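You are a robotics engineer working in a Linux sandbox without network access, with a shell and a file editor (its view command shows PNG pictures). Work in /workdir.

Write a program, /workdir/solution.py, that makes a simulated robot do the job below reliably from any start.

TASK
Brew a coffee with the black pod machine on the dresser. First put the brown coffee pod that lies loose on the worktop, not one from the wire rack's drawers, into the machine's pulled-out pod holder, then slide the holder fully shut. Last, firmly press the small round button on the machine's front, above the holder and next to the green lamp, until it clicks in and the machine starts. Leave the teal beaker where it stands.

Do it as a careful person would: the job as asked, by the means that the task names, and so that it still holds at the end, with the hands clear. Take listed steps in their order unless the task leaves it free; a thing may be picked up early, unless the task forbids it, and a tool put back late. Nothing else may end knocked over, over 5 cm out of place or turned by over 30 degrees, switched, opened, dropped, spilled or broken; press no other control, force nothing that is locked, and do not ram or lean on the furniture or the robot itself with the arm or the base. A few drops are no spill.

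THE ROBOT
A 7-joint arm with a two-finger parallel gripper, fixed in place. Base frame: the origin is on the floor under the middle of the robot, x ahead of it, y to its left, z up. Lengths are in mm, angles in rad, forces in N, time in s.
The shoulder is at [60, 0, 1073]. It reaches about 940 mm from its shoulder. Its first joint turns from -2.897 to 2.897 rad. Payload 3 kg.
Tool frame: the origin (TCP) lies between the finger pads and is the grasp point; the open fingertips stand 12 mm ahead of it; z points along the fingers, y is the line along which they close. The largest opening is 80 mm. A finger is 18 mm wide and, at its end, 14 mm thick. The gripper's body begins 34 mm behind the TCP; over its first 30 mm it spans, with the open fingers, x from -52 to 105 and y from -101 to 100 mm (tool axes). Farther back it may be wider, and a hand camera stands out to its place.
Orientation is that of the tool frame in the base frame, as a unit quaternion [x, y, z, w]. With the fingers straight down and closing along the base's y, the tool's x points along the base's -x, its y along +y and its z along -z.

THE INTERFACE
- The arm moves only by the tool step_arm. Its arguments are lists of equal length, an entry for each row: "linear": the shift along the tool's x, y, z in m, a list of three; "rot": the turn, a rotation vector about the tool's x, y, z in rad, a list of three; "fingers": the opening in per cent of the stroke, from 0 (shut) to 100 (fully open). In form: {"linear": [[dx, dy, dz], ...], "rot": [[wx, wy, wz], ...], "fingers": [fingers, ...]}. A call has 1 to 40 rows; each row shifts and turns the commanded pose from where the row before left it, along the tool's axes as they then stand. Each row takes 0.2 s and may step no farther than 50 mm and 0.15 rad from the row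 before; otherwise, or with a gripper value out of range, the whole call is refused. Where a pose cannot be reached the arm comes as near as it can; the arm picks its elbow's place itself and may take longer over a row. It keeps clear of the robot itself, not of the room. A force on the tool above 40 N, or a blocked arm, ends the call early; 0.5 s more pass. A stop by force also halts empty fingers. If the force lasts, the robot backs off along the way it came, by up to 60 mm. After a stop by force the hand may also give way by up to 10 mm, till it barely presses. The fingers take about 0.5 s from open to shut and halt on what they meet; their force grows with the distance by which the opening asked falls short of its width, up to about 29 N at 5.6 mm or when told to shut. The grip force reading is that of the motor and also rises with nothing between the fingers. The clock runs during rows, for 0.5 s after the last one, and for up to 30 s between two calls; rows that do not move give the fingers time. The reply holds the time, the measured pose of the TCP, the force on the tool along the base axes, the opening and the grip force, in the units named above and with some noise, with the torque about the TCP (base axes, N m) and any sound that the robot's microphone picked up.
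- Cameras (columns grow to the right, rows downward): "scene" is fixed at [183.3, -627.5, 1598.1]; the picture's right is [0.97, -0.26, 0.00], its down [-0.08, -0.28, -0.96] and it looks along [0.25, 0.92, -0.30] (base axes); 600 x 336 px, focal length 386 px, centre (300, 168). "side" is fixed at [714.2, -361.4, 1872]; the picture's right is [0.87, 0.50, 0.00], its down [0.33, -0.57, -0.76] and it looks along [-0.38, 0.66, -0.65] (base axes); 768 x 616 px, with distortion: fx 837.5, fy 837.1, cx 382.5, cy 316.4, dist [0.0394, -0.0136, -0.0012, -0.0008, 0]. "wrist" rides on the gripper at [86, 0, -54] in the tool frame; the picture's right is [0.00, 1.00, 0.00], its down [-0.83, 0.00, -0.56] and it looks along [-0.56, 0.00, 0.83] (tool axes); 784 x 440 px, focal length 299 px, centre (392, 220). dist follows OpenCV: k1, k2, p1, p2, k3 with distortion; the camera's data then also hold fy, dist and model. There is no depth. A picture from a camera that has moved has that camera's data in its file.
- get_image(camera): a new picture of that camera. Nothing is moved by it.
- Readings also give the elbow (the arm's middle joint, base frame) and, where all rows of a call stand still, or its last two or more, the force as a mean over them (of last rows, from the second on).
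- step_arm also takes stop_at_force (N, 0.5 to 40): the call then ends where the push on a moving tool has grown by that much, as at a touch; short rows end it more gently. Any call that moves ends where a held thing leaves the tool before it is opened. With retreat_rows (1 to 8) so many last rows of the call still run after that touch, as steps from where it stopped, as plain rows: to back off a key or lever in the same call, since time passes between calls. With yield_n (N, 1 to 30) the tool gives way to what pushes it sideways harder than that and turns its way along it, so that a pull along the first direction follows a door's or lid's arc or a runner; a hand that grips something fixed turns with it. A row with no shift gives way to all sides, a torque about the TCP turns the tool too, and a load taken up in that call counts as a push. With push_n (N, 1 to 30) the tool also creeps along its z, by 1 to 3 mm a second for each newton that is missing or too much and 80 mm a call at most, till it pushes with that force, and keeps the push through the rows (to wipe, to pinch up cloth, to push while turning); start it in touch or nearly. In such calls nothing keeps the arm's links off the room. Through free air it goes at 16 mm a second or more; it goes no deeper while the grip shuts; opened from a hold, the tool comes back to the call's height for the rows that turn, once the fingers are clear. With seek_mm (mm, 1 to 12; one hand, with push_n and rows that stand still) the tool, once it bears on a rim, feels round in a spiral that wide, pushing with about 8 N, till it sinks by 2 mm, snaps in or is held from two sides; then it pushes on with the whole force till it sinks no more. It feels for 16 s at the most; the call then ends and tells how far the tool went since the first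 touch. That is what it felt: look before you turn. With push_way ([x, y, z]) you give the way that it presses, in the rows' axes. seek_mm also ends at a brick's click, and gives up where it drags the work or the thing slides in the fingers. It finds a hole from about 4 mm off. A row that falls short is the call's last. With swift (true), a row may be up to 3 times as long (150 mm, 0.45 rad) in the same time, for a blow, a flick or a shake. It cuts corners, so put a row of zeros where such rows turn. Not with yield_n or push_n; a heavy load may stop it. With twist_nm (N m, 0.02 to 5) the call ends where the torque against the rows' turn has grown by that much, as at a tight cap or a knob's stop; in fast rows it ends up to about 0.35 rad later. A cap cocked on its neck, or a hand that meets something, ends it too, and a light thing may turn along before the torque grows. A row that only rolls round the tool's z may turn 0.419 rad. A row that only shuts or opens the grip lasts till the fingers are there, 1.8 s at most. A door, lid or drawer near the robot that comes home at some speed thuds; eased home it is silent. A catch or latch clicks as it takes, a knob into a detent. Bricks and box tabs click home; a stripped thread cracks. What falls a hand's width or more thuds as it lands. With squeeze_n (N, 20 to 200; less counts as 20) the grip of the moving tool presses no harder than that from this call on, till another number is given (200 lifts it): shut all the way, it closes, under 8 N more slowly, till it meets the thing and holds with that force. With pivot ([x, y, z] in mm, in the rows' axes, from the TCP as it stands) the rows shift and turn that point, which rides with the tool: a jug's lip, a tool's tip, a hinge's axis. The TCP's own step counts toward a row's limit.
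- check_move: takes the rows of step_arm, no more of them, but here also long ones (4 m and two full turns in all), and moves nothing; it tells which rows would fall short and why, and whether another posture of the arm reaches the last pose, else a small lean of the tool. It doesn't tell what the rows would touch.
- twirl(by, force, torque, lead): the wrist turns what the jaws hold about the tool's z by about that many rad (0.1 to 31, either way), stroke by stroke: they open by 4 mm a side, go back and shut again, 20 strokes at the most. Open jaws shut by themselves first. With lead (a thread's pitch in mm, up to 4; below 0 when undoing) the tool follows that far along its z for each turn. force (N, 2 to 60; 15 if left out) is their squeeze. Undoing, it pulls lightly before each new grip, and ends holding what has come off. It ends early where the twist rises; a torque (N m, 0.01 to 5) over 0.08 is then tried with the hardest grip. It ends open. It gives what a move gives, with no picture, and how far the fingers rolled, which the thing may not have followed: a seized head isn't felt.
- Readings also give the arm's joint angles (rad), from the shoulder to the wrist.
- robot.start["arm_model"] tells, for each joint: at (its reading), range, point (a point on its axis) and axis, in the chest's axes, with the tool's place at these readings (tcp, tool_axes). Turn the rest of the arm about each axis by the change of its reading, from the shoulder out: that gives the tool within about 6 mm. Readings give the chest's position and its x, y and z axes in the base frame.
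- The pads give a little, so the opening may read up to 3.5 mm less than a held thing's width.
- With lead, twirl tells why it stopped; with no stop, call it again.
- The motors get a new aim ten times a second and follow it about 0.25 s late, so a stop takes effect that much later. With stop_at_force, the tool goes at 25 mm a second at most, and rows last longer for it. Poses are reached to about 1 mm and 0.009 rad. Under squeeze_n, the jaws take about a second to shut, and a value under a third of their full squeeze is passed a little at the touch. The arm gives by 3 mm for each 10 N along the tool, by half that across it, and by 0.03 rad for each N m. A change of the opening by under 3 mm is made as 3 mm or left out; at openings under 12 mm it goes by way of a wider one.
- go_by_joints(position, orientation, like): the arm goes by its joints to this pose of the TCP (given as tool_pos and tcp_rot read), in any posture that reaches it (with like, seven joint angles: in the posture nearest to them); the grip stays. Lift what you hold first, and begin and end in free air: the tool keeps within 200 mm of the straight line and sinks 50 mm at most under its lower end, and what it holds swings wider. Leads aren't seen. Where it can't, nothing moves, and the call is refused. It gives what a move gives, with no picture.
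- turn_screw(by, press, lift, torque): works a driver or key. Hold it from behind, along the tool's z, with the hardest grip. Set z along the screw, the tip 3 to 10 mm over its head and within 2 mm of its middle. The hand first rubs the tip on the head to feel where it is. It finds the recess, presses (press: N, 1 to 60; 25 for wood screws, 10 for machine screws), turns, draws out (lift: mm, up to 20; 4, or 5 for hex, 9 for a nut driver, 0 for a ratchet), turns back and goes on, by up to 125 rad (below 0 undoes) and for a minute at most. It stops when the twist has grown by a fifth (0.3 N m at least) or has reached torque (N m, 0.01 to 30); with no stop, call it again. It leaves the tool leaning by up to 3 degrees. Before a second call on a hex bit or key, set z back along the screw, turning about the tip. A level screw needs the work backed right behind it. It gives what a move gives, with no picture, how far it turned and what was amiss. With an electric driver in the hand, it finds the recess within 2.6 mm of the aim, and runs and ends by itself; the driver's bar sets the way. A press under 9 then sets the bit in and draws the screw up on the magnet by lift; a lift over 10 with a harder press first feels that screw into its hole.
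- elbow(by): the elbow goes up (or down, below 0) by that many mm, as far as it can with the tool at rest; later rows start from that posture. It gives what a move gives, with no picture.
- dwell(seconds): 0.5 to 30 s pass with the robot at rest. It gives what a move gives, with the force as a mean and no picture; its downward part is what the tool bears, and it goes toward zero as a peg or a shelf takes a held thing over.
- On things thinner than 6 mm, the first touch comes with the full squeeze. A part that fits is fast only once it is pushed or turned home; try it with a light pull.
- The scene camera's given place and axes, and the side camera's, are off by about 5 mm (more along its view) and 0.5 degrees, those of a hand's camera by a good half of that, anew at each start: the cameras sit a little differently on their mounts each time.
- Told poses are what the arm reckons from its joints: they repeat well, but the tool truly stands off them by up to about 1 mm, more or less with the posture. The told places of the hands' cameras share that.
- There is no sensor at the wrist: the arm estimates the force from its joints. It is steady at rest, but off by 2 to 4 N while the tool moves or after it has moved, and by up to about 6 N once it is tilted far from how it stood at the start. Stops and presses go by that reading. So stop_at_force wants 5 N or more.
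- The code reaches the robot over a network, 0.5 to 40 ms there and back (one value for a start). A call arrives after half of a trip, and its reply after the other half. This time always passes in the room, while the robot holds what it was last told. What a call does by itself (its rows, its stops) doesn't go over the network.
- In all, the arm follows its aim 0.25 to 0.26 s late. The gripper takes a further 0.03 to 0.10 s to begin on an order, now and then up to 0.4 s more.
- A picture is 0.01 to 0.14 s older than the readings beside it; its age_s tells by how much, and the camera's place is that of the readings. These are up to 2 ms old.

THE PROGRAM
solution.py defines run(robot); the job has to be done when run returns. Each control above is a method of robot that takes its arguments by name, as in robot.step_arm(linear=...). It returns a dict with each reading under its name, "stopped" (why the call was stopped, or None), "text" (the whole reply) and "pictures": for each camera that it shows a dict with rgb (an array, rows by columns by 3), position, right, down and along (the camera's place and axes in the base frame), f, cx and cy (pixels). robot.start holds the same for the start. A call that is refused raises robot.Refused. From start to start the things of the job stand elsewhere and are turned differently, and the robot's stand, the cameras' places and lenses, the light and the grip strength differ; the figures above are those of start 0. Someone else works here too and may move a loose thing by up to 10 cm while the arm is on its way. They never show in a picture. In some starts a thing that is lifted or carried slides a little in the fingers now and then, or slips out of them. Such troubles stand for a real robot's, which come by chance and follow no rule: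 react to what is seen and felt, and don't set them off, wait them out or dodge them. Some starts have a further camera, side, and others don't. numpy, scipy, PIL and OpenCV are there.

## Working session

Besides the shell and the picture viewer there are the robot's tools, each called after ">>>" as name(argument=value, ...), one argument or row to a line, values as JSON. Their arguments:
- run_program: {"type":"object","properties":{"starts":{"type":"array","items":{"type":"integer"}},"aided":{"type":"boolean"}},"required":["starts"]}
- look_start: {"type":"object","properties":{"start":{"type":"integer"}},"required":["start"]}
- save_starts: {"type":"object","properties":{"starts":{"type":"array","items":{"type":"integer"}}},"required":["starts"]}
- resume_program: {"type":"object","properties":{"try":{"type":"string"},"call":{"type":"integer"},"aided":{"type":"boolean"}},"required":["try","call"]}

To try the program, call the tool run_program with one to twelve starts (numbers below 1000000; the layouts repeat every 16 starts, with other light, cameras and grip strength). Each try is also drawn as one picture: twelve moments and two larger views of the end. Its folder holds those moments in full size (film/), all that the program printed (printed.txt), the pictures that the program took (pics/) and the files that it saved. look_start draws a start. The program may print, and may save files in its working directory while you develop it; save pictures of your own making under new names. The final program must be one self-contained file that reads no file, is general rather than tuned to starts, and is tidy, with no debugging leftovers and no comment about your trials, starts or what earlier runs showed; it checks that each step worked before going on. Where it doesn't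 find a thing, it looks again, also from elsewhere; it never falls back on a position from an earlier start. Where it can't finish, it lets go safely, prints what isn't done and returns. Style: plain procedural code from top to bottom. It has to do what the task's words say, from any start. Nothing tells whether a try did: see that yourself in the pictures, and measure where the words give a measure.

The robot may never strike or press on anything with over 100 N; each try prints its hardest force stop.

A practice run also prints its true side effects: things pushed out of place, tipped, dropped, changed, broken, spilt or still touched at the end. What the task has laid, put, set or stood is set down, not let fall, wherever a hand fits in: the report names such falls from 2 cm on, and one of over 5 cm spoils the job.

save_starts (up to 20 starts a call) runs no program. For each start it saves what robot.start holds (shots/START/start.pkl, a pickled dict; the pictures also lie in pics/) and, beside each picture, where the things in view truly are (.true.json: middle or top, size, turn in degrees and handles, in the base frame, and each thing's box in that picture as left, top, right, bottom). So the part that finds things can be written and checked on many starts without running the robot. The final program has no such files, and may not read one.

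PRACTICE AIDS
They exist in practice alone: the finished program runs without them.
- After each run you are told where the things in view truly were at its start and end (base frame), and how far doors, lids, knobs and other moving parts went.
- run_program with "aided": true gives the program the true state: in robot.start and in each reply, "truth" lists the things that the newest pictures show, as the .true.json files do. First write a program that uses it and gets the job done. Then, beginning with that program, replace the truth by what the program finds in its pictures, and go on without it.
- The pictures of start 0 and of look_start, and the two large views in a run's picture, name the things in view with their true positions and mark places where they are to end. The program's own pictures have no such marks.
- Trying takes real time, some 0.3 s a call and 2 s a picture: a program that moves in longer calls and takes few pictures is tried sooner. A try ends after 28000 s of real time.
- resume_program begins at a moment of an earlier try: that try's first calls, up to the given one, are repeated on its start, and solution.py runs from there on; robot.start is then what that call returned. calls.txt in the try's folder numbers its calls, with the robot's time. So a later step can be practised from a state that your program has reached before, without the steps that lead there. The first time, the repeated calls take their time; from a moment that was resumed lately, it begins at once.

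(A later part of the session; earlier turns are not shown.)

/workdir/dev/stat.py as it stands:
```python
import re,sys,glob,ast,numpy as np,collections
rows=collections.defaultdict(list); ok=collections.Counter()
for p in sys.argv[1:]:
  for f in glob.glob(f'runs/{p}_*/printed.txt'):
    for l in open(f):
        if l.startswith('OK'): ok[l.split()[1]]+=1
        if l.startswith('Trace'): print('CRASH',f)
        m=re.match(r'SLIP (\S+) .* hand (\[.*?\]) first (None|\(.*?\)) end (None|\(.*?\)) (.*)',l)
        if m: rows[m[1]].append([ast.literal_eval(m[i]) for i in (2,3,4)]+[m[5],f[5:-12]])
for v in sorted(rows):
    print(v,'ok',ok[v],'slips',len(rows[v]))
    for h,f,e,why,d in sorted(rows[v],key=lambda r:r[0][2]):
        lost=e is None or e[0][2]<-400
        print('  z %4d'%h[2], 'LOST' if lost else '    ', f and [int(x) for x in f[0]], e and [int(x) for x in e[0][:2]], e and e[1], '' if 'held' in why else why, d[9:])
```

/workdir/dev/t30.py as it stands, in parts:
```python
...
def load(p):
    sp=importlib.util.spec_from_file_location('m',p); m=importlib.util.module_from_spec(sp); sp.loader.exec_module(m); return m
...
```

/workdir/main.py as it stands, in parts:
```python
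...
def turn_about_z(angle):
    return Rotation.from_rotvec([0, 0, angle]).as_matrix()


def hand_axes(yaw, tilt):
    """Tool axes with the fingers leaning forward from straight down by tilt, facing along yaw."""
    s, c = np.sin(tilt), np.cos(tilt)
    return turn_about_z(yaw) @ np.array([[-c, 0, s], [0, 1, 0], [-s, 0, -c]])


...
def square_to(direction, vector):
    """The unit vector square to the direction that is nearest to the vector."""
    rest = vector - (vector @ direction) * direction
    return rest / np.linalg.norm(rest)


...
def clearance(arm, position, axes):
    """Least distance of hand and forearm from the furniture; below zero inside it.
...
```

>>> run_program(
  starts=[4007,4011,3021,4006,3024,3027,311,412,109,503],
  aided=true,
)

```text
start 4007: the program ran to its end; ended at 134 s after 80 calls; force stops 0; side effects: none; picture: runs/054_start4007/film.png
truly, at the start (base frame, mm): coffee pod middle [658.0, 83.0, 925.0], turned 46.0 degrees; coffee machine holder top [626.0, -280.0, 1256.0], turned 180.0 degrees; pod holder middle [614.0, -280.0, 1268.0], slid to 85.0 (shut 0.0, open 85.0); coffee button middle [667.0, -310.0, 1344.0], slid to -0.0 (shut 0.0, open 3.0)
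truly, at the end (base frame, mm): coffee pod middle [626.0, 51.0, 925.0], turned 56.0 degrees; coffee machine holder top [626.0, -280.0, 1256.0], turned 180.0 degrees; pod holder middle [614.0, -280.0, 1268.0], slid to 85.0 (shut 0.0, open 85.0); coffee button middle [667.0, -310.0, 1344.0], slid to -0.0 (shut 0.0, open 3.0); tea light drawer middle [878.0, 28.0, 984.0], slid to 0.0 (shut 0.0, open 205.0); coffee pod middle [750.0, -210.0, 939.0], turned -180.0 degrees; coffee pod middle [750.0, -210.0, 1022.0], turned -180.0 degrees; saucer middle [903.0, 38.0, 1105.0], turned -86.0 degrees; saucer middle [903.0, 38.0, 1111.0], turned -85.0 degrees; saucer middle [903.0, 38.0, 1118.0], turned -84.0 degrees; saucer middle [903.0, 38.0, 1124.0], turned -82.0 degrees; clothes peg drawer middle [878.0, 283.0, 984.0], slid to 0.0 (shut 0.0, open 205.0); coffee pod middle [750.0, -280.0, 939.0], turned -180.0 degrees; coffee pod middle [750.0, -280.0, 1022.0], turned -180.0 degrees; upper pod drawer middle [812.0, -280.0, 1011.0], slid to 0.0 (shut 0.0, open 200.0); espresso beaker middle [710.0, -280.0, 1154.0], turned 180.0 degrees
truly, parts that move: pod holder slides from 0 (shut) to 85 (open) mm: 85 at the start, 85 to 85 on the way, 85 at the end; coffee button slides from 0 (shut) to 3 (open) mm: -0 at the start, -0 to -0 on the way, -0 at the end; upper pod drawer slides from 0 (shut) to 200 (open) mm: 0 at the start, 0 to 0 on the way, 0 at the end; tea light drawer slides from 0 (shut) to 205 (open) mm: 0 at the start, 0 to 0 on the way, 0 at the end; battery drawer slides from 0 (shut) to 394 (open) mm: 0 at the start, 0 to 0 on the way, 0 at the end; clothes peg drawer slides from 0 (shut) to 205 (open) mm: 0 at the start, 0 to 0 on the way, 0 at the end
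                                                                                                                                                                                                                                                                                                                                                                                                                                                                                                                                                                                                                                                                                                                                                                                                                                                                                                                                                                                                                                                                                                                                                                                                                                                                                                                                                                                                                                                                                                                                                                                                                                                                                                                                                                                                                                                                                                                                                                                                                                                                                                                                                                                                                                                                                                                                                                                                                                                                                                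                                                                                                END

start 4011: the program ran to its end; ended at 990 s after 694 calls; force stops 0; side effects: none; picture: runs/054_start4011/film.png
truly, at the start (base frame, mm): coffee pod middle [158.0, 506.0, 925.0], turned -166.0 degrees; coffee machine holder top [570.0, 245.0, 1256.0], turned -135.0 degrees; pod holder middle [561.0, 236.0, 1268.0], slid to 85.0 (shut 0.0, open 85.0); coffee button middle [620.0, 253.0, 1344.0], slid to -0.0 (shut 0.0, open 3.0)
truly, at the end (base frame, mm): coffee pod middle [375.0, 448.0, 929.0], turned -104.0 degrees; coffee machine holder top [570.0, 245.0, 1256.0], turned -135.0 degrees; pod holder middle [561.0, 236.0, 1268.0], slid to 85.0 (shut 0.0, open 85.0); coffee button middle [620.0, 253.0, 1344.0], slid to -0.0 (shut 0.0, open 3.0); coffee pod middle [559.0, 332.0, 939.0], turned -135.0 degrees; coffee pod middle [608.0, 283.0, 1022.0], turned -135.0 degrees; coffee pod middle [608.0, 283.0, 939.0], turned -135.0 degrees; tea light drawer middle [531.0, 641.0, 984.0], slid to -0.0 (shut 0.0, open 205.0); espresso beaker middle [629.0, 304.0, 1154.0], turned -135.0 degrees; saucer middle [541.0, 665.0, 1105.0], turned -41.0 degrees; saucer middle [541.0, 665.0, 1111.0], turned -40.0 degrees; saucer middle [541.0, 665.0, 1118.0], turned -39.0 degrees; saucer middle [541.0, 665.0, 1124.0], turned -37.0 degrees; battery drawer middle [304.0, 622.0, 764.0], slid to 0.0 (shut 0.0, open 394.0); coffee pod middle [658.0, 233.0, 1022.0], turned -135.0 degrees; upper pod drawer middle [702.0, 376.0, 1011.0], slid to 0.0 (shut 0.0, open 200.0)
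truly, parts that move: pod holder slides from 0 (shut) to 85 (open) mm: 85 at the start, 85 to 85 on the way, 85 at the end; coffee button slides from 0 (shut) to 3 (open) mm: -0 at the start, -0 to -0 on the way, -0 at the end; upper pod drawer slides from 0 (shut) to 200 (open) mm: 0 at the start, 0 to 0 on the way, 0 at the end; battery drawer slides from 0 (shut) to 394 (open) mm: 0 at the start, 0 to 0 on the way, 0 at the end; clothes peg drawer slides from 0 (shut) to 205 (open) mm: 0 at the start, 0 to 0 on the way, 0 at the end; tea light drawer slides from 0 (shut) to 205 (open) mm: 0 at the start, 0 to 0 on the way, -0 at the end; cork drawer slides from 0 (shut) to 205 (open) mm: 0 at the start, 0 to 0 on the way, 0 at the end; lower pod drawer slides from 0 (shut) to 200 (open) mm: 0 at the start, 0 to 0 on the way, 0 at the end
                                                                                                                                                                                                                                                                                                                                                                                                                                                                                                                                                                                                                                                                                                                                                                                                                                                                                                                                                                                                                                                                                                                                                                                                                                                                                                                                                                                                                                                                                                                                                                                                         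                                                                                                                                                                                                                                                                                                                                                                                                                                                                                                                                                                                                                                                                                                                                                                                                                                                                                                                                                                                       END

start 3021: the program ran to its end; ended at 477 s after 658 calls; force stops 0; side effects: none; picture: runs/054_start3021/film.png
truly, at the start (base frame, mm): coffee pod middle [765.0, 288.0, 925.0], turned -28.0 degrees; coffee machine holder top [528.0, -75.0, 1256.0], turned 135.0 degrees; pod holder middle [519.0, -66.0, 1268.0], slid to 85.0 (shut 0.0, open 85.0); coffee button middle [536.0, -126.0, 1344.0], slid to -0.0 (shut 0.0, open 3.0); pod coffee machine middle [665.0, -212.0, 1235.0], turned -135.0 degrees; espresso beaker middle [587.0, -134.0, 1154.0], turned 135.0 degrees
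truly, at the end (base frame, mm): coffee pod middle [765.0, 157.0, 925.0], turned 86.0 degrees; coffee machine holder top [536.0, -83.0, 1256.0], turned 135.0 degrees; pod holder middle [527.0, -75.0, 1268.0], slid to 72.9 (shut 0.0, open 85.0); coffee button middle [536.0, -126.0, 1344.0], slid to -0.0 (shut 0.0, open 3.0); tea light drawer middle [923.0, -36.0, 984.0], slid to 0.0 (shut 0.0, open 205.0); coffee pod middle [566.0, -113.0, 939.0], turned 135.0 degrees; coffee pod middle [566.0, -113.0, 1022.0], turned 135.0 degrees; clothes peg drawer middle [1104.0, 144.0, 984.0], slid to 0.0 (shut 0.0, open 205.0); coffee pod middle [615.0, -163.0, 939.0], turned 135.0 degrees; coffee pod middle [615.0, -163.0, 1022.0], turned 135.0 degrees; upper pod drawer middle [659.0, -207.0, 1011.0], slid to 0.0 (shut 0.0, open 200.0); espresso beaker middle [587.0, -134.0, 1154.0], turned 135.0 degrees; lower pod drawer middle [659.0, -207.0, 928.0], slid to 0.0 (shut 0.0, open 200.0); wire pod rack middle [665.0, -212.0, 1000.0], turned -135.0 degrees; coffee pod middle [516.0, -163.0, 1022.0], turned 135.0 degrees; coffee pod middle [566.0, -212.0, 1022.0], turned 135.0 degrees
truly, parts that move: pod holder slides from 0 (shut) to 85 (open) mm: 85 at the start, 72.9 to 85 on the way, 72.9 at the end; coffee button slides from 0 (shut) to 3 (open) mm: -0 at the start, -0 to -0 on the way, -0 at the end; upper pod drawer slides from 0 (shut) to 200 (open) mm: 0 at the start, 0 to 0 on the way, 0 at the end; battery drawer slides from 0 (shut) to 394 (open) mm: 0 at the start, 0 to 0 on the way, 0 at the end; tea light drawer slides from 0 (shut) to 205 (open) mm: 0 at the start, 0 to 0 on the way, 0 at the end; clothes peg drawer slides from 0 (shut) to 205 (open) mm: 0 at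 the start, 0 to 0 on the way, 0 at the end; lower pod drawer slides from 0 (shut) to 200 (open) mm: 0 at the start, 0 to 0 on the way, 0 at the end; right china cupboard door turns from 0 (shut) to 100 (open) degrees: 0 at the start, 0 to 0 on the way, 0 at the end
                                                                                                                                                                                                                                                                                                                                                                                                                                                                                                                                                                                                                                                                                                                                                                                                                                                                                                                                                                                                                                                                                                                                                                                                                                                                                                                                                                                                                                                                                                                                                                                                                                                                                                                                                                                                                                                                                                                                                                                                                                                                                                                                                                                                                     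                                                                                                                                                                                                                                                                                                                                                                           END

start 4006: the program ran to its end; ended at 482 s after 334 calls; force stops 0; side effects: none; picture: runs/054_start4006/film.png
truly, at the start (base frame, mm): coffee pod middle [640.0, 179.0, 925.0], turned 30.0 degrees; coffee machine holder top [457.0, -75.0, 1256.0], turned 135.0 degrees; pod holder middle [448.0, -66.0, 1268.0], slid to 85.0 (shut 0.0, open 85.0); coffee button middle [465.0, -125.0, 1344.0], slid to -0.0 (shut 0.0, open 3.0); pod coffee machine middle [594.0, -212.0, 1235.0], turned -135.0 degrees; espresso beaker middle [516.0, -134.0, 1154.0], turned 135.0 degrees; mug middle [562.0, -319.0, 1536.0], turned -138.0 degrees
truly, at the end (base frame, mm): coffee pod middle [696.0, 155.0, 925.0], turned -162.0 degrees; coffee machine holder top [460.0, -79.0, 1256.0], turned 135.0 degrees; pod holder middle [452.0, -70.0, 1268.0], slid to 80.0 (shut 0.0, open 85.0); coffee button middle [465.0, -125.0, 1344.0], slid to -0.0 (shut 0.0, open 3.0); tea light drawer middle [853.0, -36.0, 984.0], slid to 0.0 (shut 0.0, open 205.0); battery drawer middle [834.0, 191.0, 764.0], slid to 0.0 (shut 0.0, open 394.0); coffee pod middle [544.0, -64.0, 939.0], turned 135.0 degrees; coffee pod middle [594.0, -113.0, 939.0], turned 135.0 degrees; saucer middle [877.0, -46.0, 1105.0], turned -131.0 degrees; saucer middle [878.0, -46.0, 1111.0], turned -130.0 degrees; saucer middle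 [877.0, -46.0, 1118.0], turned -129.0 degrees; saucer middle [878.0, -46.0, 1124.0], turned -127.0 degrees; coffee pod middle [495.0, -113.0, 939.0], turned 135.0 degrees; coffee pod middle [495.0, -113.0, 1022.0], turned 135.0 degrees; clothes peg drawer middle [1033.0, 144.0, 984.0], slid to 0.0 (shut 0.0, open 205.0); upper pod drawer middle [589.0, -207.0, 1011.0], slid to 0.0 (shut 0.0, open 200.0)
truly, parts that move: pod holder slides from 0 (shut) to 85 (open) mm: 85 at the start, 80 to 85 on the way, 80 at the end; coffee button slides from 0 (shut) to 3 (open) mm: -0 at the start, -0 to -0 on the way, -0 at the end; upper pod drawer slides from 0 (shut) to 200 (open) mm: 0 at the start, 0 to 0 on the way, 0 at the end; tea light drawer slides from 0 (shut) to 205 (open) mm: 0 at the start, 0 to 0 on the way, 0 at the end; battery drawer slides from 0 (shut) to 394 (open) mm: 0 at the start, 0 to 0 on the way, 0 at the end; lower pod drawer slides from 0 (shut) to 200 (open) mm: 0 at the start, 0 to 0 on the way, 0 at the end; clothes peg drawer slides from 0 (shut) to 205 (open) mm: 0 at the start, 0 to 0 on the way, 0 at the end
                                                                                                                                                                                                                                                                                                                                                                                                                                                                                                                                                                                                                                                                                                                                                                                                                                                                                                                                                                                                                                                                                                                                                                                                                                                                                      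                                                                                                                                                                                                                                                                                                                                                                                                                                                                                                                                                                                                                                                                                                                                                                                                                                                                                                                                                                                                                                                                                                                                                                                                                                                                                                          END

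start 3024: the program ran to its end; ended at 41 s after 35 calls; force stops 0; side effects: none; picture: runs/054_start3024/film.png
truly, at the start (base frame, mm): coffee pod middle [401.0, 282.0, 925.0], turned 118.0 degrees; coffee machine holder top [570.0, 103.0, 1256.0], turned -135.0 degrees; pod holder middle [561.0, 95.0, 1268.0], slid to 85.0 (shut 0.0, open 85.0); coffee button middle [620.0, 111.0, 1344.0], slid to -0.0 (shut 0.0, open 3.0); right china cupboard door middle [378.0, 528.0, 1627.0], turned to 0.0 degrees (shut 0.0, open 100.0); mug middle [718.0, 308.0, 1536.0], turned -39.0 degrees
truly, at the end (base frame, mm): coffee pod middle [133.0, 164.0, 61.0], turned 52.0 degrees; coffee machine holder top [570.0, 103.0, 1256.0], turned -135.0 degrees; pod holder middle [561.0, 95.0, 1268.0], slid to 85.0 (shut 0.0, open 85.0); coffee button middle [620.0, 111.0, 1344.0], slid to -0.0 (shut 0.0, open 3.0); saucer middle [541.0, 524.0, 1124.0], turned -37.0 degrees; saucer middle [541.0, 524.0, 1118.0], turned -39.0 degrees; saucer middle [541.0, 524.0, 1111.0], turned -40.0 degrees; saucer middle [541.0, 524.0, 1105.0], turned -41.0 degrees; bowl middle [512.0, 556.0, 1394.0], turned -43.0 degrees; espresso beaker middle [629.0, 163.0, 1154.0], turned -135.0 degrees; coffee pod middle [608.0, 241.0, 1022.0], turned -135.0 degrees; tea light drawer middle [531.0, 499.0, 984.0], slid to 0.0 (shut 0.0, open 205.0); pod coffee machine middle [707.0, 241.0, 1235.0], turned -45.0 degrees; coffee pod middle [608.0, 142.0, 1022.0], turned -135.0 degrees; coffee pod middle [559.0, 191.0, 939.0], turned -135.0 degrees; coffee pod middle [658.0, 191.0, 1022.0], turned -135.0 degrees
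truly, parts that move: pod holder slides from 0 (shut) to 85 (open) mm: 85 at the start, 85 to 85 on the way, 85 at the end; coffee button slides from 0 (shut) to 3 (open) mm: -0 at the start, -0 to -0 on the way, -0 at the end; right china cupboard door turns from 0 (shut) to 100 (open) degrees: 0 at the start, 0 to 0 on the way, 0 at the end; upper pod drawer slides from 0 (shut) to 200 (open) mm: 0 at the start, 0 to 0 on the way, 0 at the end; tea light drawer slides from 0 (shut) to 205 (open) mm: 0 at the start, 0 to 0 on the way, 0 at the end; lower pod drawer slides from 0 (shut) to 200 (open) mm: 0 at the start, 0 to 0 on the way, 0 at the end; battery drawer slides from 0 (shut) to 394 (open) mm: 0 at the start, 0 to 0 on the way, 0 at the end
                                                                                                                                                                                                                                                                                                                                                                                                                                                                                                                                                                                                                                                                                                                                                                                                                                                                                                                                                                                                                                                                                                                                                                                                                                                                                                                                                                                                                                                                                                                                                                                                                                                                                                   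                                                                                                                                                                                                                                                                                                                                                                                                                                                                                                                                                                                                                                                                                                                                                                                                                                                                                             END

start 3027: the program ran to its end; ended at 99 s after 83 calls; force stops 0; side effects: none; picture: runs/054_start3027/film.png
truly, at the start (base frame, mm): coffee pod middle [652.0, 304.0, 925.0], turned -119.0 degrees; coffee machine holder top [726.0, 20.0, 1256.0], turned 180.0 degrees; pod holder middle [714.0, 20.0, 1268.0], slid to 85.0 (shut 0.0, open 85.0); coffee button middle [767.0, -10.0, 1344.0], slid to -0.0 (shut 0.0, open 3.0)
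truly, at the end (base frame, mm): coffee pod middle [725.0, 351.0, 925.0], turned -113.0 degrees; coffee machine holder top [726.0, 20.0, 1256.0], turned 180.0 degrees; pod holder middle [714.0, 20.0, 1268.0], slid to 85.0 (shut 0.0, open 85.0); coffee button middle [767.0, -10.0, 1344.0], slid to -0.0 (shut 0.0, open 3.0); tea light drawer middle [978.0, 327.0, 984.0], slid to 0.0 (shut 0.0, open 205.0); battery drawer middle [805.0, 475.0, 764.0], slid to 0.0 (shut 0.0, open 394.0); coffee pod middle [780.0, 90.0, 939.0], turned 180.0 degrees; saucer middle [1003.0, 338.0, 1124.0], turned -82.0 degrees; coffee pod middle [780.0, 20.0, 939.0], turned 180.0 degrees; coffee pod middle [780.0, 20.0, 1022.0], turned 180.0 degrees; clothes peg drawer middle [979.0, 582.0, 984.0], slid to 0.0 (shut 0.0, open 205.0); espresso beaker middle [810.0, 20.0, 1154.0], turned 180.0 degrees; upper pod drawer middle [912.0, 20.0, 1011.0], slid to 0.0 (shut 0.0, open 200.0); lower pod drawer middle [912.0, 20.0, 928.0], slid to 0.0 (shut 0.0, open 200.0); cake plate middle [1028.0, 553.0, 1105.0], turned -87.0 degrees; cake plate middle [1028.0, 553.0, 1111.0], turned -85.0 degrees
truly, parts that move: pod holder slides from 0 (shut) to 85 (open) mm: 85 at the start, 85 to 85 on the way, 85 at the end; coffee button slides from 0 (shut) to 3 (open) mm: -0 at the start, -0 to -0 on the way, -0 at the end; upper pod drawer slides from 0 (shut) to 200 (open) mm: 0 at the start, 0 to 0 on the way, 0 at the end; tea light drawer slides from 0 (shut) to 205 (open) mm: 0 at the start, 0 to 0 on the way, 0 at the end; battery drawer slides from 0 (shut) to 394 (open) mm: 0 at the start, 0 to 0 on the way, 0 at the end; lower pod drawer slides from 0 (shut) to 200 (open) mm: 0 at the start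, 0 to 0 on the way, 0 at the end; clothes peg drawer slides from 0 (shut) to 205 (open) mm: 0 at the start, 0 to 0 on the way, 0 at the end
                                                                                                                                                                                                                                                                                                                                                                                                                                                                                                                                                                                                                                                                                                                                                                                                                                                                                                                                                                                                                                                                                                                                                                                                                                                                                                                                                                                                                                                                                                                                                                                                                                                                                                                                                                                                                                                                                                                                                                                                                                                                                                                                                                                                                                                                                                                                                   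                                                                                                                                                                                                                                             END

start 311: the program ran to its end; ended at 136 s after 79 calls; force stops 0; side effects: none; picture: runs/054_start311/film.png
truly, at the start (base frame, mm): coffee pod middle [658.0, 83.0, 925.0], turned 46.0 degrees; coffee machine holder top [626.0, -280.0, 1256.0], turned 180.0 degrees; pod holder middle [614.0, -280.0, 1268.0], slid to 85.0 (shut 0.0, open 85.0); coffee button middle [667.0, -310.0, 1344.0], slid to -0.0 (shut 0.0, open 3.0)
truly, at the end (base frame, mm): coffee pod middle [630.0, 49.0, 925.0], turned 56.0 degrees; coffee machine holder top [626.0, -280.0, 1256.0], turned 180.0 degrees; pod holder middle [614.0, -280.0, 1268.0], slid to 85.0 (shut 0.0, open 85.0); coffee button middle [667.0, -310.0, 1344.0], slid to -0.0 (shut 0.0, open 3.0); tea light drawer middle [878.0, 28.0, 984.0], slid to 0.0 (shut 0.0, open 205.0); battery drawer middle [705.0, 175.0, 764.0], slid to 0.0 (shut 0.0, open 394.0); coffee pod middle [680.0, -210.0, 939.0], turned -180.0 degrees; coffee pod middle [750.0, -210.0, 939.0], turned -180.0 degrees; coffee pod middle [750.0, -210.0, 1022.0], turned -180.0 degrees; saucer middle [903.0, 38.0, 1124.0], turned -82.0 degrees; coffee pod middle [680.0, -280.0, 939.0], turned -180.0 degrees; coffee pod middle [680.0, -280.0, 1022.0], turned -180.0 degrees; clothes peg drawer middle [878.0, 283.0, 984.0], slid to 0.0 (shut 0.0, open 205.0); coffee pod middle [750.0, -280.0, 939.0], turned -180.0 degrees; coffee pod middle [750.0, -280.0, 1022.0], turned -180.0 degrees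; upper pod drawer middle [812.0, -280.0, 1011.0], slid to 0.0 (shut 0.0, open 200.0)
truly, parts that move: pod holder slides from 0 (shut) to 85 (open) mm: 85 at the start, 85 to 85 on the way, 85 at the end; coffee button slides from 0 (shut) to 3 (open) mm: -0 at the start, -0 to -0 on the way, -0 at the end; tea light drawer slides from 0 (shut) to 205 (open) mm: 0 at the start, 0 to 0 on the way, 0 at the end; battery drawer slides from 0 (shut) to 394 (open) mm: 0 at the start, 0 to 0 on the way, 0 at the end; clothes peg drawer slides from 0 (shut) to 205 (open) mm: 0 at the start, 0 to 0 on the way, 0 at the end; lower pod drawer slides from 0 (shut) to 200 (open) mm: 0 at the start, 0 to 0 on the way, 0 at the end; upper pod drawer slides from 0 (shut) to 200 (open) mm: 0 at the start, 0 to 0 on the way, 0 at the end
                                                                                                                                                                                                                                                                                                                                                                                                                                                                                                                                                                                                                                                                                                                                                                                                                                                                                                                                                                                                                                                                                                                                                                                                                                                                                                                                                                                                                                                                                                                                                                                                                        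                                                                                                                                                                                                                                                                                                                                                                                                                                                                                                                                                                                                                                                                                                                                                                                                                                                                                                                                                                        END

start 412: the program ran to its end; ended at 99 s after 90 calls; force stops 0; side effects: none; picture: runs/054_start412/film.png
truly, at the start (base frame, mm): coffee pod middle [109.0, 791.0, 925.0], turned -18.0 degrees; coffee machine holder top [499.0, 528.0, 1256.0], turned -135.0 degrees; pod holder middle [490.0, 519.0, 1268.0], slid to 85.0 (shut 0.0, open 85.0); coffee button middle [550.0, 536.0, 1344.0], slid to -0.0 (shut 0.0, open 3.0)
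truly, at the end (base frame, mm): coffee pod middle [266.0, 760.0, 925.0], turned -22.0 degrees; coffee machine holder top [499.0, 528.0, 1256.0], turned -135.0 degrees; pod holder middle [490.0, 519.0, 1268.0], slid to 85.0 (shut 0.0, open 85.0); coffee button middle [550.0, 536.0, 1344.0], slid to -0.0 (shut 0.0, open 3.0); tea light drawer middle [460.0, 923.0, 984.0], slid to 0.0 (shut 0.0, open 205.0); battery drawer middle [233.0, 905.0, 764.0], slid to 0.0 (shut 0.0, open 394.0); saucer middle [470.0, 948.0, 1105.0], turned -41.0 degrees; saucer middle [470.0, 948.0, 1111.0], turned -40.0 degrees; saucer middle [470.0, 948.0, 1118.0], turned -39.0 degrees; saucer middle [470.0, 948.0, 1124.0], turned -37.0 degrees; clothes peg drawer middle [280.0, 1104.0, 984.0], slid to 0.0 (shut 0.0, open 205.0); espresso beaker middle [559.0, 587.0, 1154.0], turned -135.0 degrees; upper pod drawer middle [631.0, 659.0, 1011.0], slid to 0.0 (shut 0.0, open 200.0); lower pod drawer middle [631.0, 659.0, 928.0], slid to 0.0 (shut 0.0, open 200.0); cake plate middle [336.0, 1118.0, 1122.0], turned -38.0 degrees; wire pod rack middle [636.0, 665.0, 1000.0], turned -45.0 degrees
truly, parts that move: pod holder slides from 0 (shut) to 85 (open) mm: 85 at the start, 85 to 85 on the way, 85 at the end; coffee button slides from 0 (shut) to 3 (open) mm: -0 at the start, -0 to -0 on the way, -0 at the end; upper pod drawer slides from 0 (shut) to 200 (open) mm: 0 at the start, 0 to 0 on the way, 0 at the end; battery drawer slides from 0 (shut) to 394 (open) mm: 0 at the start, 0 to 0 on the way, 0 at the end; clothes peg drawer slides from 0 (shut) to 205 (open) mm: 0 at the start, 0 to 0 on the way, 0 at the end; tea light drawer slides from 0 (shut) to 205 (open) mm: 0 at the start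, 0 to 0 on the way, 0 at the end; lower pod drawer slides from 0 (shut) to 200 (open) mm: 0 at the start, 0 to 0 on the way, 0 at the end
                                                                                                                                                                                                                                                                                                                                                                                                                                                                                                                                                                                                                                                                                                                                                                                                                                                                                                                                                                                                                                                                                                                                                                                                                                                                                                                                                                                                                                                                                                                                                                                                                                                                                                                                                                                                                                                                                                                                                                                                                                                                                                                                                                                                                                                                                                                                                     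                                                                                                                                                                                                                                           END

start 109: the program ran to its end; ended at 106 s after 78 calls; force stops 0; side effects: none; picture: runs/054_start109/film.png
truly, at the start (base frame, mm): coffee pod middle [765.0, 288.0, 925.0], turned -28.0 degrees; coffee machine holder top [528.0, -75.0, 1256.0], turned 135.0 degrees; pod holder middle [519.0, -66.0, 1268.0], slid to 85.0 (shut 0.0, open 85.0); coffee button middle [536.0, -126.0, 1344.0], slid to -0.0 (shut 0.0, open 3.0); mug middle [537.0, -418.0, 1536.0], turned -131.0 degrees; mug middle [633.0, -319.0, 1536.0], turned -138.0 degrees; mug middle [535.0, -420.0, 1766.0], turned -131.0 degrees; pod coffee machine middle [665.0, -212.0, 1235.0], turned -135.0 degrees
truly, at the end (base frame, mm): coffee pod middle [759.0, 160.0, 925.0], turned -26.0 degrees; coffee machine holder top [547.0, -95.0, 1256.0], turned 135.0 degrees; pod holder middle [539.0, -86.0, 1268.0], slid to 56.9 (shut 0.0, open 85.0); coffee button middle [536.0, -126.0, 1344.0], slid to -0.0 (shut 0.0, open 3.0); tea light drawer middle [923.0, -36.0, 984.0], slid to 0.0 (shut 0.0, open 205.0); battery drawer middle [905.0, 191.0, 764.0], slid to 0.0 (shut 0.0, open 394.0); coffee pod middle [615.0, -64.0, 939.0], turned 135.0 degrees; coffee pod middle [665.0, -113.0, 939.0], turned 135.0 degrees; coffee pod middle [665.0, -113.0, 1022.0], turned 135.0 degrees; saucer middle [948.0, -46.0, 1105.0], turned -131.0 degrees; saucer middle [948.0, -46.0, 1111.0], turned -130.0 degrees; saucer middle [948.0, -46.0, 1118.0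], turned -129.0 degrees; saucer middle [948.0, -46.0, 1124.0], turned -127.0 degrees; coffee pod middle [566.0, -113.0, 939.0], turned 135.0 degrees; coffee pod middle [566.0, -113.0, 1022.0], turned 135.0 degrees; clothes peg drawer middle [1104.0, 144.0, 984.0], slid to 0.0 (shut 0.0, open 205.0)
truly, parts that move: pod holder slides from 0 (shut) to 85 (open) mm: 85 at the start, 56.9 to 85 on the way, 56.9 at the end; coffee button slides from 0 (shut) to 3 (open) mm: -0 at the start, -0 to -0 on the way, -0 at the end; upper pod drawer slides from 0 (shut) to 200 (open) mm: 0 at the start, 0 to 0 on the way, 0 at the end; battery drawer slides from 0 (shut) to 394 (open) mm: 0 at the start, 0 to 0 on the way, 0 at the end; tea light drawer slides from 0 (shut) to 205 (open) mm: 0 at the start, 0 to 0 on the way, 0 at the end; clothes peg drawer slides from 0 (shut) to 205 (open) mm: 0 at the start, 0 to 0 on the way, 0 at the end
                                                                                                                                                                                                                                                                                                                                                                                                                                                                                                                                                                                                                                                                                                                                                                                                                                                                                                                                                                                                                                                                                                                                                                                                                                                                                                                                                                                                                                                                                                      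                                                                                                                                                                                                                                                                                                                                                                                                                                                                                                                                                                                                                                                                                                                                                                                                                                                                                                                                                                                                                                                                                          END

start 503: the program ran to its end; ended at 136 s after 79 calls; force stops 0; side effects: none; picture: runs/054_start503/film.png
truly, at the start (base frame, mm): coffee pod middle [658.0, 83.0, 925.0], turned 46.0 degrees; coffee machine holder top [626.0, -280.0, 1256.0], turned 180.0 degrees; pod holder middle [614.0, -280.0, 1268.0], slid to 85.0 (shut 0.0, open 85.0); coffee button middle [667.0, -310.0, 1344.0], slid to -0.0 (shut 0.0, open 3.0)
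truly, at the end (base frame, mm): coffee pod middle [628.0, 51.0, 925.0], turned 57.0 degrees; pod holder middle [614.0, -280.0, 1268.0], slid to 85.0 (shut 0.0, open 85.0); coffee button middle [667.0, -310.0, 1344.0], slid to -0.0 (shut 0.0, open 3.0); tea light drawer middle [878.0, 28.0, 984.0], slid to 0.0 (shut 0.0, open 205.0); battery drawer middle [705.0, 175.0, 764.0], slid to 0.0 (shut 0.0, open 394.0); coffee pod middle [680.0, -210.0, 939.0], turned -180.0 degrees; coffee pod middle [750.0, -210.0, 939.0], turned -180.0 degrees; saucer middle [903.0, 38.0, 1105.0], turned -86.0 degrees; saucer middle [903.0, 38.0, 1111.0], turned -85.0 degrees; saucer middle [903.0, 38.0, 1118.0], turned -84.0 degrees; saucer middle [903.0, 38.0, 1124.0], turned -82.0 degrees; coffee pod middle [680.0, -280.0, 939.0], turned -180.0 degrees; coffee pod middle [680.0, -280.0, 1022.0], turned -180.0 degrees; clothes peg drawer middle [878.0, 283.0, 984.0], slid to 0.0 (shut 0.0, open 205.0); coffee pod middle [750.0, -280.0, 939.0], turned -180.0 degrees; espresso beaker middle [710.0, -280.0, 1154.0], turned 180.0 degrees
truly, parts that move: pod holder slides from 0 (shut) to 85 (open) mm: 85 at the start, 85 to 85 on the way, 85 at the end; coffee button slides from 0 (shut) to 3 (open) mm: -0 at the start, -0 to -0 on the way, -0 at the end; upper pod drawer slides from 0 (shut) to 200 (open) mm: 0 at the start, 0 to 0 on the way, 0 at the end; tea light drawer slides from 0 (shut) to 205 (open) mm: 0 at the start, 0 to 0 on the way, 0 at the end; battery drawer slides from 0 (shut) to 394 (open) mm: 0 at the start, 0 to 0 on the way, 0 at the end; clothes peg drawer slides from 0 (shut) to 205 (open) mm: 0 at the start, 0 to 0 on the way, 0 at the end; lower pod drawer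 slides from 0 (shut) to 200 (open) mm: 0 at the start, 0 to 0 on the way, 0 at the end
                                                                                                                                                                                                                                                                                                                                                                                                                                                                                                                                                                                                                                                                                                                                                                                                                                                                                                                                                                                                                                                                                                                                                                                                                                                                                                                                                                                                                                                                                                                                                                                                                                                                                                                                                                                                                                                                                                                                                                                                                                                                                                                                                                                                                                                                                                                                                                                                        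                                                                                                                                                                                        END
```

```bash
cd /workdir; cp dev/good_v7.py solution.py; python3 dev/stat.py 054
```

```text
A ok 1 slips 1
  z  -34 LOST [-116, 196, -320] [-268, 351] 180  3024
C ok 75 slips 10
  z -293      [-7, 343, -330] [-7, 343] 0  4006
  z  -47      [20, 306, -324] [18, 331] 75  4006
  z  -37      [58, 464, -314] [70, 518] 180  4011
  z  -37      [20, 281, -293] [127, 224] 75  4011
  z  -23      [5, 264, -318] [-19, 256] 75  3021
  z  -21      [7, 177, -324] [-49, 105] 75  3021
  z  -20      [21, 153, -291] [18, 216] 180  4011
  z   12      [19, 406, -281] [17, 516] 180  4011
  z   15      [12, 493, -237] [9, 549] 180  4011
  z   21      [-84, 420, -320] [-111, 449] 180  4011
```

View /workdir/runs/054_start109/film.png

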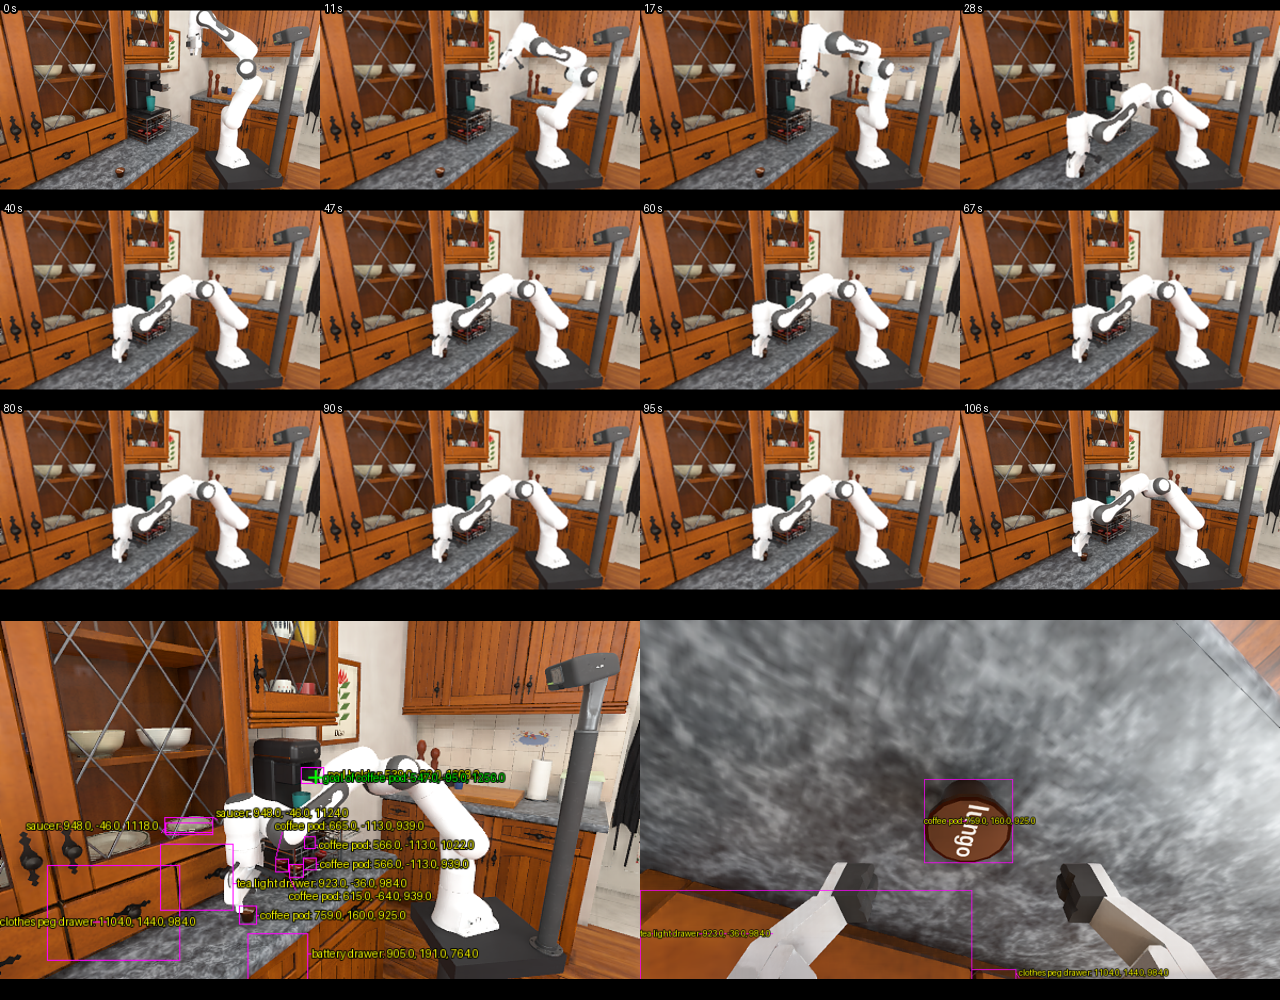

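```bash
cd /workdir; cat runs/054_start109/printed.txt | cut -c1-100 | head; awk '{printf "%s:%s%s ", $1,$2,substr($4,1,1)}' runs/054_start109/calls.txt; echo; ls shots | head -40 | tr '\n' ' '; cat dev/forearm.py; cat dev/build.py; grep -n DBG main.py
```

```text
OK C 44.2 27.2 27.0 6.7
OK C 44.2 27.0 26.8 6.6
OK C 44.2 27.1 26.8 7.1
OK C 44.2 26.7 26.5 6.6
OK C 44.2 26.2 25.9 7.3
OK C 44.2 27.0 26.6 7.9
                                                                                                    
1:2.9s 2:2.9g 3:4.7s 4:4.7g 5:5.4c 6:7.9s 7:8.9e 8:8.9g 9:9.0c 10:10.7s 11:10.7g 12:10.7c 13:12.2s 14:12.2g 15:12.8c 16:15.2s 17:15.2g 18:16.9c 19:16.9c 20:20.6s 21:20.6g 22:21.1c 23:22.4s 24:22.4g 25:25.2s 26:26.9s 27:28.2s 28:30.5s 29:31.2s 30:33.6s 31:34.9s 32:36.2s 33:37.3s 34:38.2s 35:39.9s 36:41.4s 37:43.6s 38:44.3s 39:46.7s 40:48.0s 41:49.4s 42:50.7s 43:51.6s 44:53.3s 45:54.6s 46:56.9s 47:57.9s 48:60.4s 49:61.7s 50:63.0s 51:64.1s 52:65.0s 53:66.7s 54:68.2s 55:70.4s 56:71.1s 57:73.5s 58:74.8s 59:76.1s 60:77.2s 61:78.1s 62:79.8s 63:81.5s 64:84.3s 65:85.0s 66:87.5s 67:88.8s 68:90.1s 69:91.2s 70:92.1s 71:93.8s 72:95.1s 73:98.6s 74:99.3s 75:101.7s 76:103.0s 77:104.8s 78:105.9s 
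0 1 10 1000 1001 1002 1003 1004 1005 1006 1007 1008 1009 1010 1011 1012 1013 1014 1015 1016 1017 1018 1019 1020 1021 1022 1023 1024 1025 1026 1027 1028 1029 1030 1031 1032 1033 1034 1035 1036 
# ---- DEV HARNESS: true forearm clearance after each move
_mv = move
def _links(arm):
    m = MODEL
    pts = [np.array(p, float) for p in m["point"]] + [np.array(m["tcp"], float)]
    ax = [np.array(a, float) for a in m["axis"]]
    for i, (q, q0) in enumerate(zip(arm.reading["joint angles"], m["at"])):
        R = Rotation.from_rotvec(ax[i] / np.linalg.norm(ax[i]) * (q - q0)).as_matrix()
        for j in range(i + 1, 8):
            pts[j] = pts[i] + R @ (pts[j] - pts[i])
            if j < 7: ax[j] = R @ ax[j]
    return (np.array(pts) + arm.reading["chest position"] - arm.origin) @ arm.axes
def move(arm, position, axes, step=28, settle=1, via=(), **options):
    r = _mv(arm, position, axes, step, settle, via, **options)
    if arm.origin.any():
        p = _links(arm)
        true = furniture_distance(np.concatenate([np.linspace(p[3], p[4], 20), np.linspace(p[4], p[6], 5)])) - ARM_RADIUS
        if true < 45:
            print("ARM", tool_pose(arm)[0].round(), "true", round(true), "model", round(clearance(arm, *tool_pose(arm))), "elbow", p[3].round(), "wrist", p[4].round(), np.round(arm.reading["joint angles"], 1))
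    return r
MODEL = {'at': [0.96447, -0.37629, 0.10472, 1.29905, 0.04957, 2.21814, 1.09101], 'range': [[-2.86234, 2.86234], [-1.72788, 1.72788], [-2.86234, 2.86234], [0.10472, 3.03687], [-2.86234, 2.86234], [-0.57596, 3.12414], [-3.64774, 2.07694]], 'point': [[60.0, 0.0, 0.0], [60.0, 0.0, 0.0], [-6.2, -95.4, 293.9], [30.2, -27.8, 324.0], [145.4, 202.0, 620.9], [145.4, 202.0, 620.9], [185.8, 280.0, 513.8]], 'axis': [[0.0, 0.0, 1.0], [-0.8217, 0.5699, 0.0], [-0.2094, -0.302, 0.93], [-0.8726, 0.487, -0.0384], [0.3688, 0.7084, 0.6018], [-0.8874, 0.461, 0.0012], [-0.0018, -0.0009, -1.0]], 'slides': [False, False, False, False, False, False, False], 'tcp': [185.6, 280.0, 413.8], 'tool_axes': [[-1.0, -0.0006, 0.0018], [-0.0006, 1.0, -0.0009], [-0.0018, -0.0009, -1.0]]}
"""main.py without its debugging lines -> solution.py"""
lines = [l for l in open('/workdir/main.py').read().split('\n') if 'DBG' not in l]
open('/workdir/solution.py', 'w').write('\n'.join(lines))
272:        print("DBG travel failed", np.round(position), arm.reading["stopped"], tool_pose(arm)[0].round())  # DBG
283:        print("DBG back", np.round([x, y, z]))
404:    print("DBG machine", guesses[0].round(2), scores(guesses)[:, 0].round(2))
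454:    print("DBG mount", shift.round(1), round(quality, 2))
621:    print("DBG held", (pod.centre - position).round(1), np.degrees(np.arcsin(pod.axis[0])).round(1), pod.match.round(2))
631:    print("DBG seated", places[scores.argmax()], scores.max().round(2))
760:                print("DBG grip", np.degrees([grip.yaw, grip.tilt, grip.lean]).round(), grip.nudge, costs[index].round(1), len(refused))
793:                print("DBG moved", height, pod.centre.round(1))
796:            print("DBG pod", pod.centre.round(1), pod.axis.round(2), pod.match.round(2), len(sightings))
814:    print("DBG drawn", (tool_pose(arm)[0] - grip.spot).round(), arm.reading["width"], arm.reading["stopped"])
822:        print("DBG width", arm.reading["width"])
827:    if arm.reading["stopped"]: print("DBG take stopped", (tool_pose(arm)[0] - grip.spot).round(1))  # DBG
839:    print("DBG down", (tool_pose(arm)[0] - spot).round(1), arm.reading["width"])
849:            print("DBG put", spot.round(), np.degrees([np.arctan2(-axes[0, 1], axes[1, 1]), np.arcsin(-axes[2, 0])]).round(), (axes @ grip.held_axis).round(2))
866:            if not done: print("DBG carry ended", x, top, tool_pose(arm)[0].round(), arm.reading["width"], arm.reading["stopped"])  # DBG
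881:    print("DBG lowered", tool_pose(arm)[0].round(1), arm.reading["width"])
894:        print("DBG tab", arm.reading["width"])
908:        if pod: print("DBG found", pod.centre.round(1), pod.axis.round(2), pod.match.round(2))  # DBG
940:        print("DBG pushed", tool_pose(arm)[0].round(1), arm.heard, arm.reading["stopped"], np.round(np.array(arm.reading["contact_force"]) @ arm.axes, 1))
953:    print("DBG lamp", patch.max(), np.median(patch))
968:        print("DBG pressed", tool_pose(arm)[0].round(1), arm.heard, arm.reading["stopped"], np.round(np.array(arm.reading["contact_force"]) @ arm.axes, 1))
982:    np.set_printoptions(precision=2, suppress=True)  # DBG
```

```bash
cd /workdir; cat > dev/lay.py <<'E'
import sys,json,glob,pickle,importlib.util,numpy as np
from types import SimpleNamespace
spec=importlib.util.spec_from_file_location('m','main.py'); m=importlib.util.module_from_spec(spec); spec.loader.exec_module(m)
def layout(k):
    hold=pod=None
    for s in [k]+[s for s in range(1000,1100) if s%16==k]:
        for f in glob.glob(f'shots/{s}/**/*.true.json',recursive=True):
            d=json.load(open(f)); d=d if isinstance(d,list) else d.get('things',d)
            for t in d:
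                if t['name']=='coffee machine holder': hold=t
                if t['name']=='coffee pod' and abs(t['centre'][2]-925)<3: pod=t
    return hold,pod
def wrist_reach(arm,position,axes):
    knuckle = position - m.WRIST_HEIGHT * axes[:, 2]
    wrist = knuckle + m.WRIST_OFFSET * m.square_to(axes[:, 2], arm.shoulder + 250 * m.UP - knuckle)
    return np.linalg.norm(wrist-arm.shoulder)
if __name__=='__main__':
    f=glob.glob('shots/0/**/*.true.json',recursive=True)[0]; d=json.load(open(f)); print(type(d)); print([ (t['name'],list(t)) for t in (d if isinstance(d,list) else d['things'])][:30:5])
    print(set(t['name'] for f in glob.glob('shots/*/**/*.true.json',recursive=True)[:60] for t in json.load(open(f))))
E
python3 dev/lay.py
```

```text
<class 'dict'>
[('coffee pod', ['name', 'centre', 'size', 'yaw', 'tilt', 'foot_top_z', 'box'])]Traceback (most recent call last):
  File "/workdir/dev/lay.py", line 19, in <module>
    print(set(t['name'] for f in glob.glob('shots/*/**/*.true.json',recursive=True)[:60] for t in json.load(open(f))))
          ~~~^^^^^^^^^^^^^^^^^^^^^^^^^^^^^^^^^^^^^^^^^^^^^^^^^^^^^^^^^^^^^^^^^^^^^^^^^^^^^^^^^^^^^^^^^^^^^^^^^^^^^^^^
  File "/workdir/dev/lay.py", line 19, in <genexpr>
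    print(set(t['name'] for f in glob.glob('shots/*/**/*.true.json',recursive=True)[:60] for t in json.load(open(f))))
              ~^^^^^^^^
TypeError: string indices must be integers, not 'str'
```

```bash
cd /workdir; python3 - <<'E'
import json,glob
d=json.load(open(glob.glob('shots/0/**/*.true.json',recursive=True)[0])); print(list(d))
names={}
for f in glob.glob('shots/*/**/*.true.json',recursive=True):
    for t in json.load(open(f))['things']:
        if 'hold' in t['name'] or 'machine' in t['name'] or 'button' in t['name']: names[t['name']]=t
for n,t in names.items(): print(t)
E
```

```text
['time_s', 'things']
{'name': 'coffee machine holder', 'top': [457.0, -75.0, 1256.0], 'size': [66.0, 54.0], 'yaw': 135.0}
{'name': 'pod holder', 'centre': [448.0, -66.0, 1268.0], 'handles': [[415.0, -33.0, 1273.0]], 'moves': 'slides', 'axis': [-0.71, 0.71, 0.0], 'now': 85.0, 'shut_open': [0.0, 85.0], 'box': [238, 139, 273, 157]}
{'name': 'coffee button', 'centre': [465.0, -125.0, 1344.0], 'handles': [[463.0, -124.0, 1344.0]], 'moves': 'slides', 'axis': [0.71, -0.71, 0.0], 'now': -0.0, 'shut_open': [0.0, 3.0]}
{'name': 'pod coffee machine', 'centre': [665.0, -283.0, 1235.0], 'size': [150.0, 350.0, 290.0], 'yaw': -135.0, 'tilt': 0, 'foot_top_z': [1090.0, 1380.0], 'box': [291, 105, 354, 210]}
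```

```bash
cd /workdir; cat > dev/lay.py <<'E'
import sys,json,glob,pickle,importlib.util,numpy as np
from types import SimpleNamespace
spec=importlib.util.spec_from_file_location('m','main.py'); m=importlib.util.module_from_spec(spec); spec.loader.exec_module(m)
def layout(k):
    hold=pod=None
    for s in [k]+[s for s in range(1000,1100) if s%16==k]:
        for f in glob.glob(f'shots/{s}/**/*.true.json',recursive=True):
            for t in json.load(open(f))['things']:
                if t['name']=='coffee machine holder': hold=t
                if t['name']=='coffee pod' and abs(t['centre'][2]-925)<3: pod=t
    o=np.array(hold['top']); R=m.turn_about_z(np.radians(hold['yaw']+180))
    return SimpleNamespace(shoulder=(np.array([60,0,1073])-o)@R), pod and (np.array(pod['centre'])-o)@R
def reach(arm,position,axes):
    knuckle = position - m.WRIST_HEIGHT * axes[:, 2]
    wrist = knuckle + m.WRIST_OFFSET * m.square_to(axes[:, 2], arm.shoulder + 250 * m.UP - knuckle)
    return np.linalg.norm(wrist-arm.shoulder)
if __name__=='__main__':
  for k in range(16):
    try: arm,pod=layout(k)
    except Exception as e: print(k,'?'); continue
    out=[]
    pts=[np.array([0,330,-331.]) if pod is None else pod+[0,0,17.5],[20,300,-271],[20,300,-100],[20,300,84],[-28,150,84],[-28,60,84]]
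    for p in pts:
        p=np.array(p,float)
        out.append('/'.join('%d,%d'%(m.clearance(arm,p,m.hand_axes(0,np.radians(t))),reach(arm,p,m.hand_axes(0,np.radians(t)))) for t in (0,25)))
    print(k,arm.shoulder[:2].round().astype(int),None if pod is None else pod[:2].round().astype(int),' | '.join(out))
  for t in (0,15,18,25): print(t,m.clearance(arm,np.array([-4,0,46.]),m.hand_axes(0,np.radians(t))),m.clearance(arm,np.array([-4,0,84.]),m.hand_axes(0,np.radians(t))))
E
python3 dev/lay.py
```

```text
0 [-433  288] [  7 246] 10,362/10,276 | 49,384/64,293 | 72,466/105,369 | 72,598/105,506 | 40,583/57,496 | 15,605/29,523
1 [-616   30] [-59 474] 126,628/155,564 | 49,614/64,534 | 72,669/105,580 | 72,766/105,676 | 40,697/57,603 | 15,689/29,593
2 [-366 -320] [-108  402] 98,683/134,657 | 3,653/41,608 | 30,704/65,653 | 72,798/105,743 | 40,682/57,623 | 15,633/29,568
3 [-666  -20] [-74 284] 59,582/79,508 | 49,679/64,601 | 72,729/105,642 | 72,819/105,730 | 40,743/57,649 | 15,729/29,633
4 [-583  337] [-69 344] 112,432/122,347 | 49,530/64,441 | 72,592/105,495 | 72,701/105,604 | 40,687/57,596 | 15,713/29,625
5 [-434 -228] [-42 470] 110,716/139,677 | 43,619/64,563 | 72,673/99,610 | 72,771/105,705 | 40,665/57,593 | 15,626/29,548
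6 [-334 -228] [-50 309] 50,524/83,488 | 17,560/45,512 | 69,619/80,565 | 60,724/105,666 | 40,618/57,557 | 15,578/29,510
7 [-566  280] [ 32 363] 37,521/59,437 | 49,512/64,423 | 72,576/105,479 | 72,687/105,591 | 40,664/57,571 | 15,684/29,594
8 [-634  -13] [-36 469] 105,683/135,619 | 49,647/64,569 | 72,699/105,613 | 72,793/105,705 | 40,717/57,624 | 15,705/29,609
9 [-684   22] [ -6 363] 73,675/96,601 | 49,679/64,598 | 72,728/105,640 | 72,819/105,728 | 40,749/57,653 | 15,740/29,643
10 [-666   30] [ 13 314] 54,652/77,575 | 49,660/64,579 | 72,711/105,622 | 72,803/105,712 | 40,734/57,639 | 15,726/29,629
11 [-534  187] [-107  476] 173,434/201,365 | 49,491/64,404 | 72,558/105,463 | 72,672/105,578 | 40,632/57,538 | 15,642/29,550
12 [-684  -63] [-90 462] 158,708/188,646 | 49,713/64,637 | 72,761/105,676 | 72,848/105,761 | 40,765/57,672 | 15,748/29,652
13 [-384 -278] [-89 424] 106,677/143,647 | 18,628/53,579 | 53,681/78,626 | 72,778/105,719 | 40,666/57,602 | 15,622/29,551
14 [-476 -310] [ 10 303] 47,698/67,647 | 37,708/64,654 | 44,756/85,695 | 72,843/105,779 | 40,729/57,659 | 15,683/29,608
15 [-666   30] [ -5 284] 48,624/48,546 | 49,660/64,579 | 72,711/105,622 | 72,803/105,712 | 40,734/57,639 | 15,726/29,629
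0 -9.0 4.0
15 -7.179300366494026 16.492569094571596
18 -7.502848139291316 19.286418327002878
25 -8.101876061846795 26.2084661815336
```

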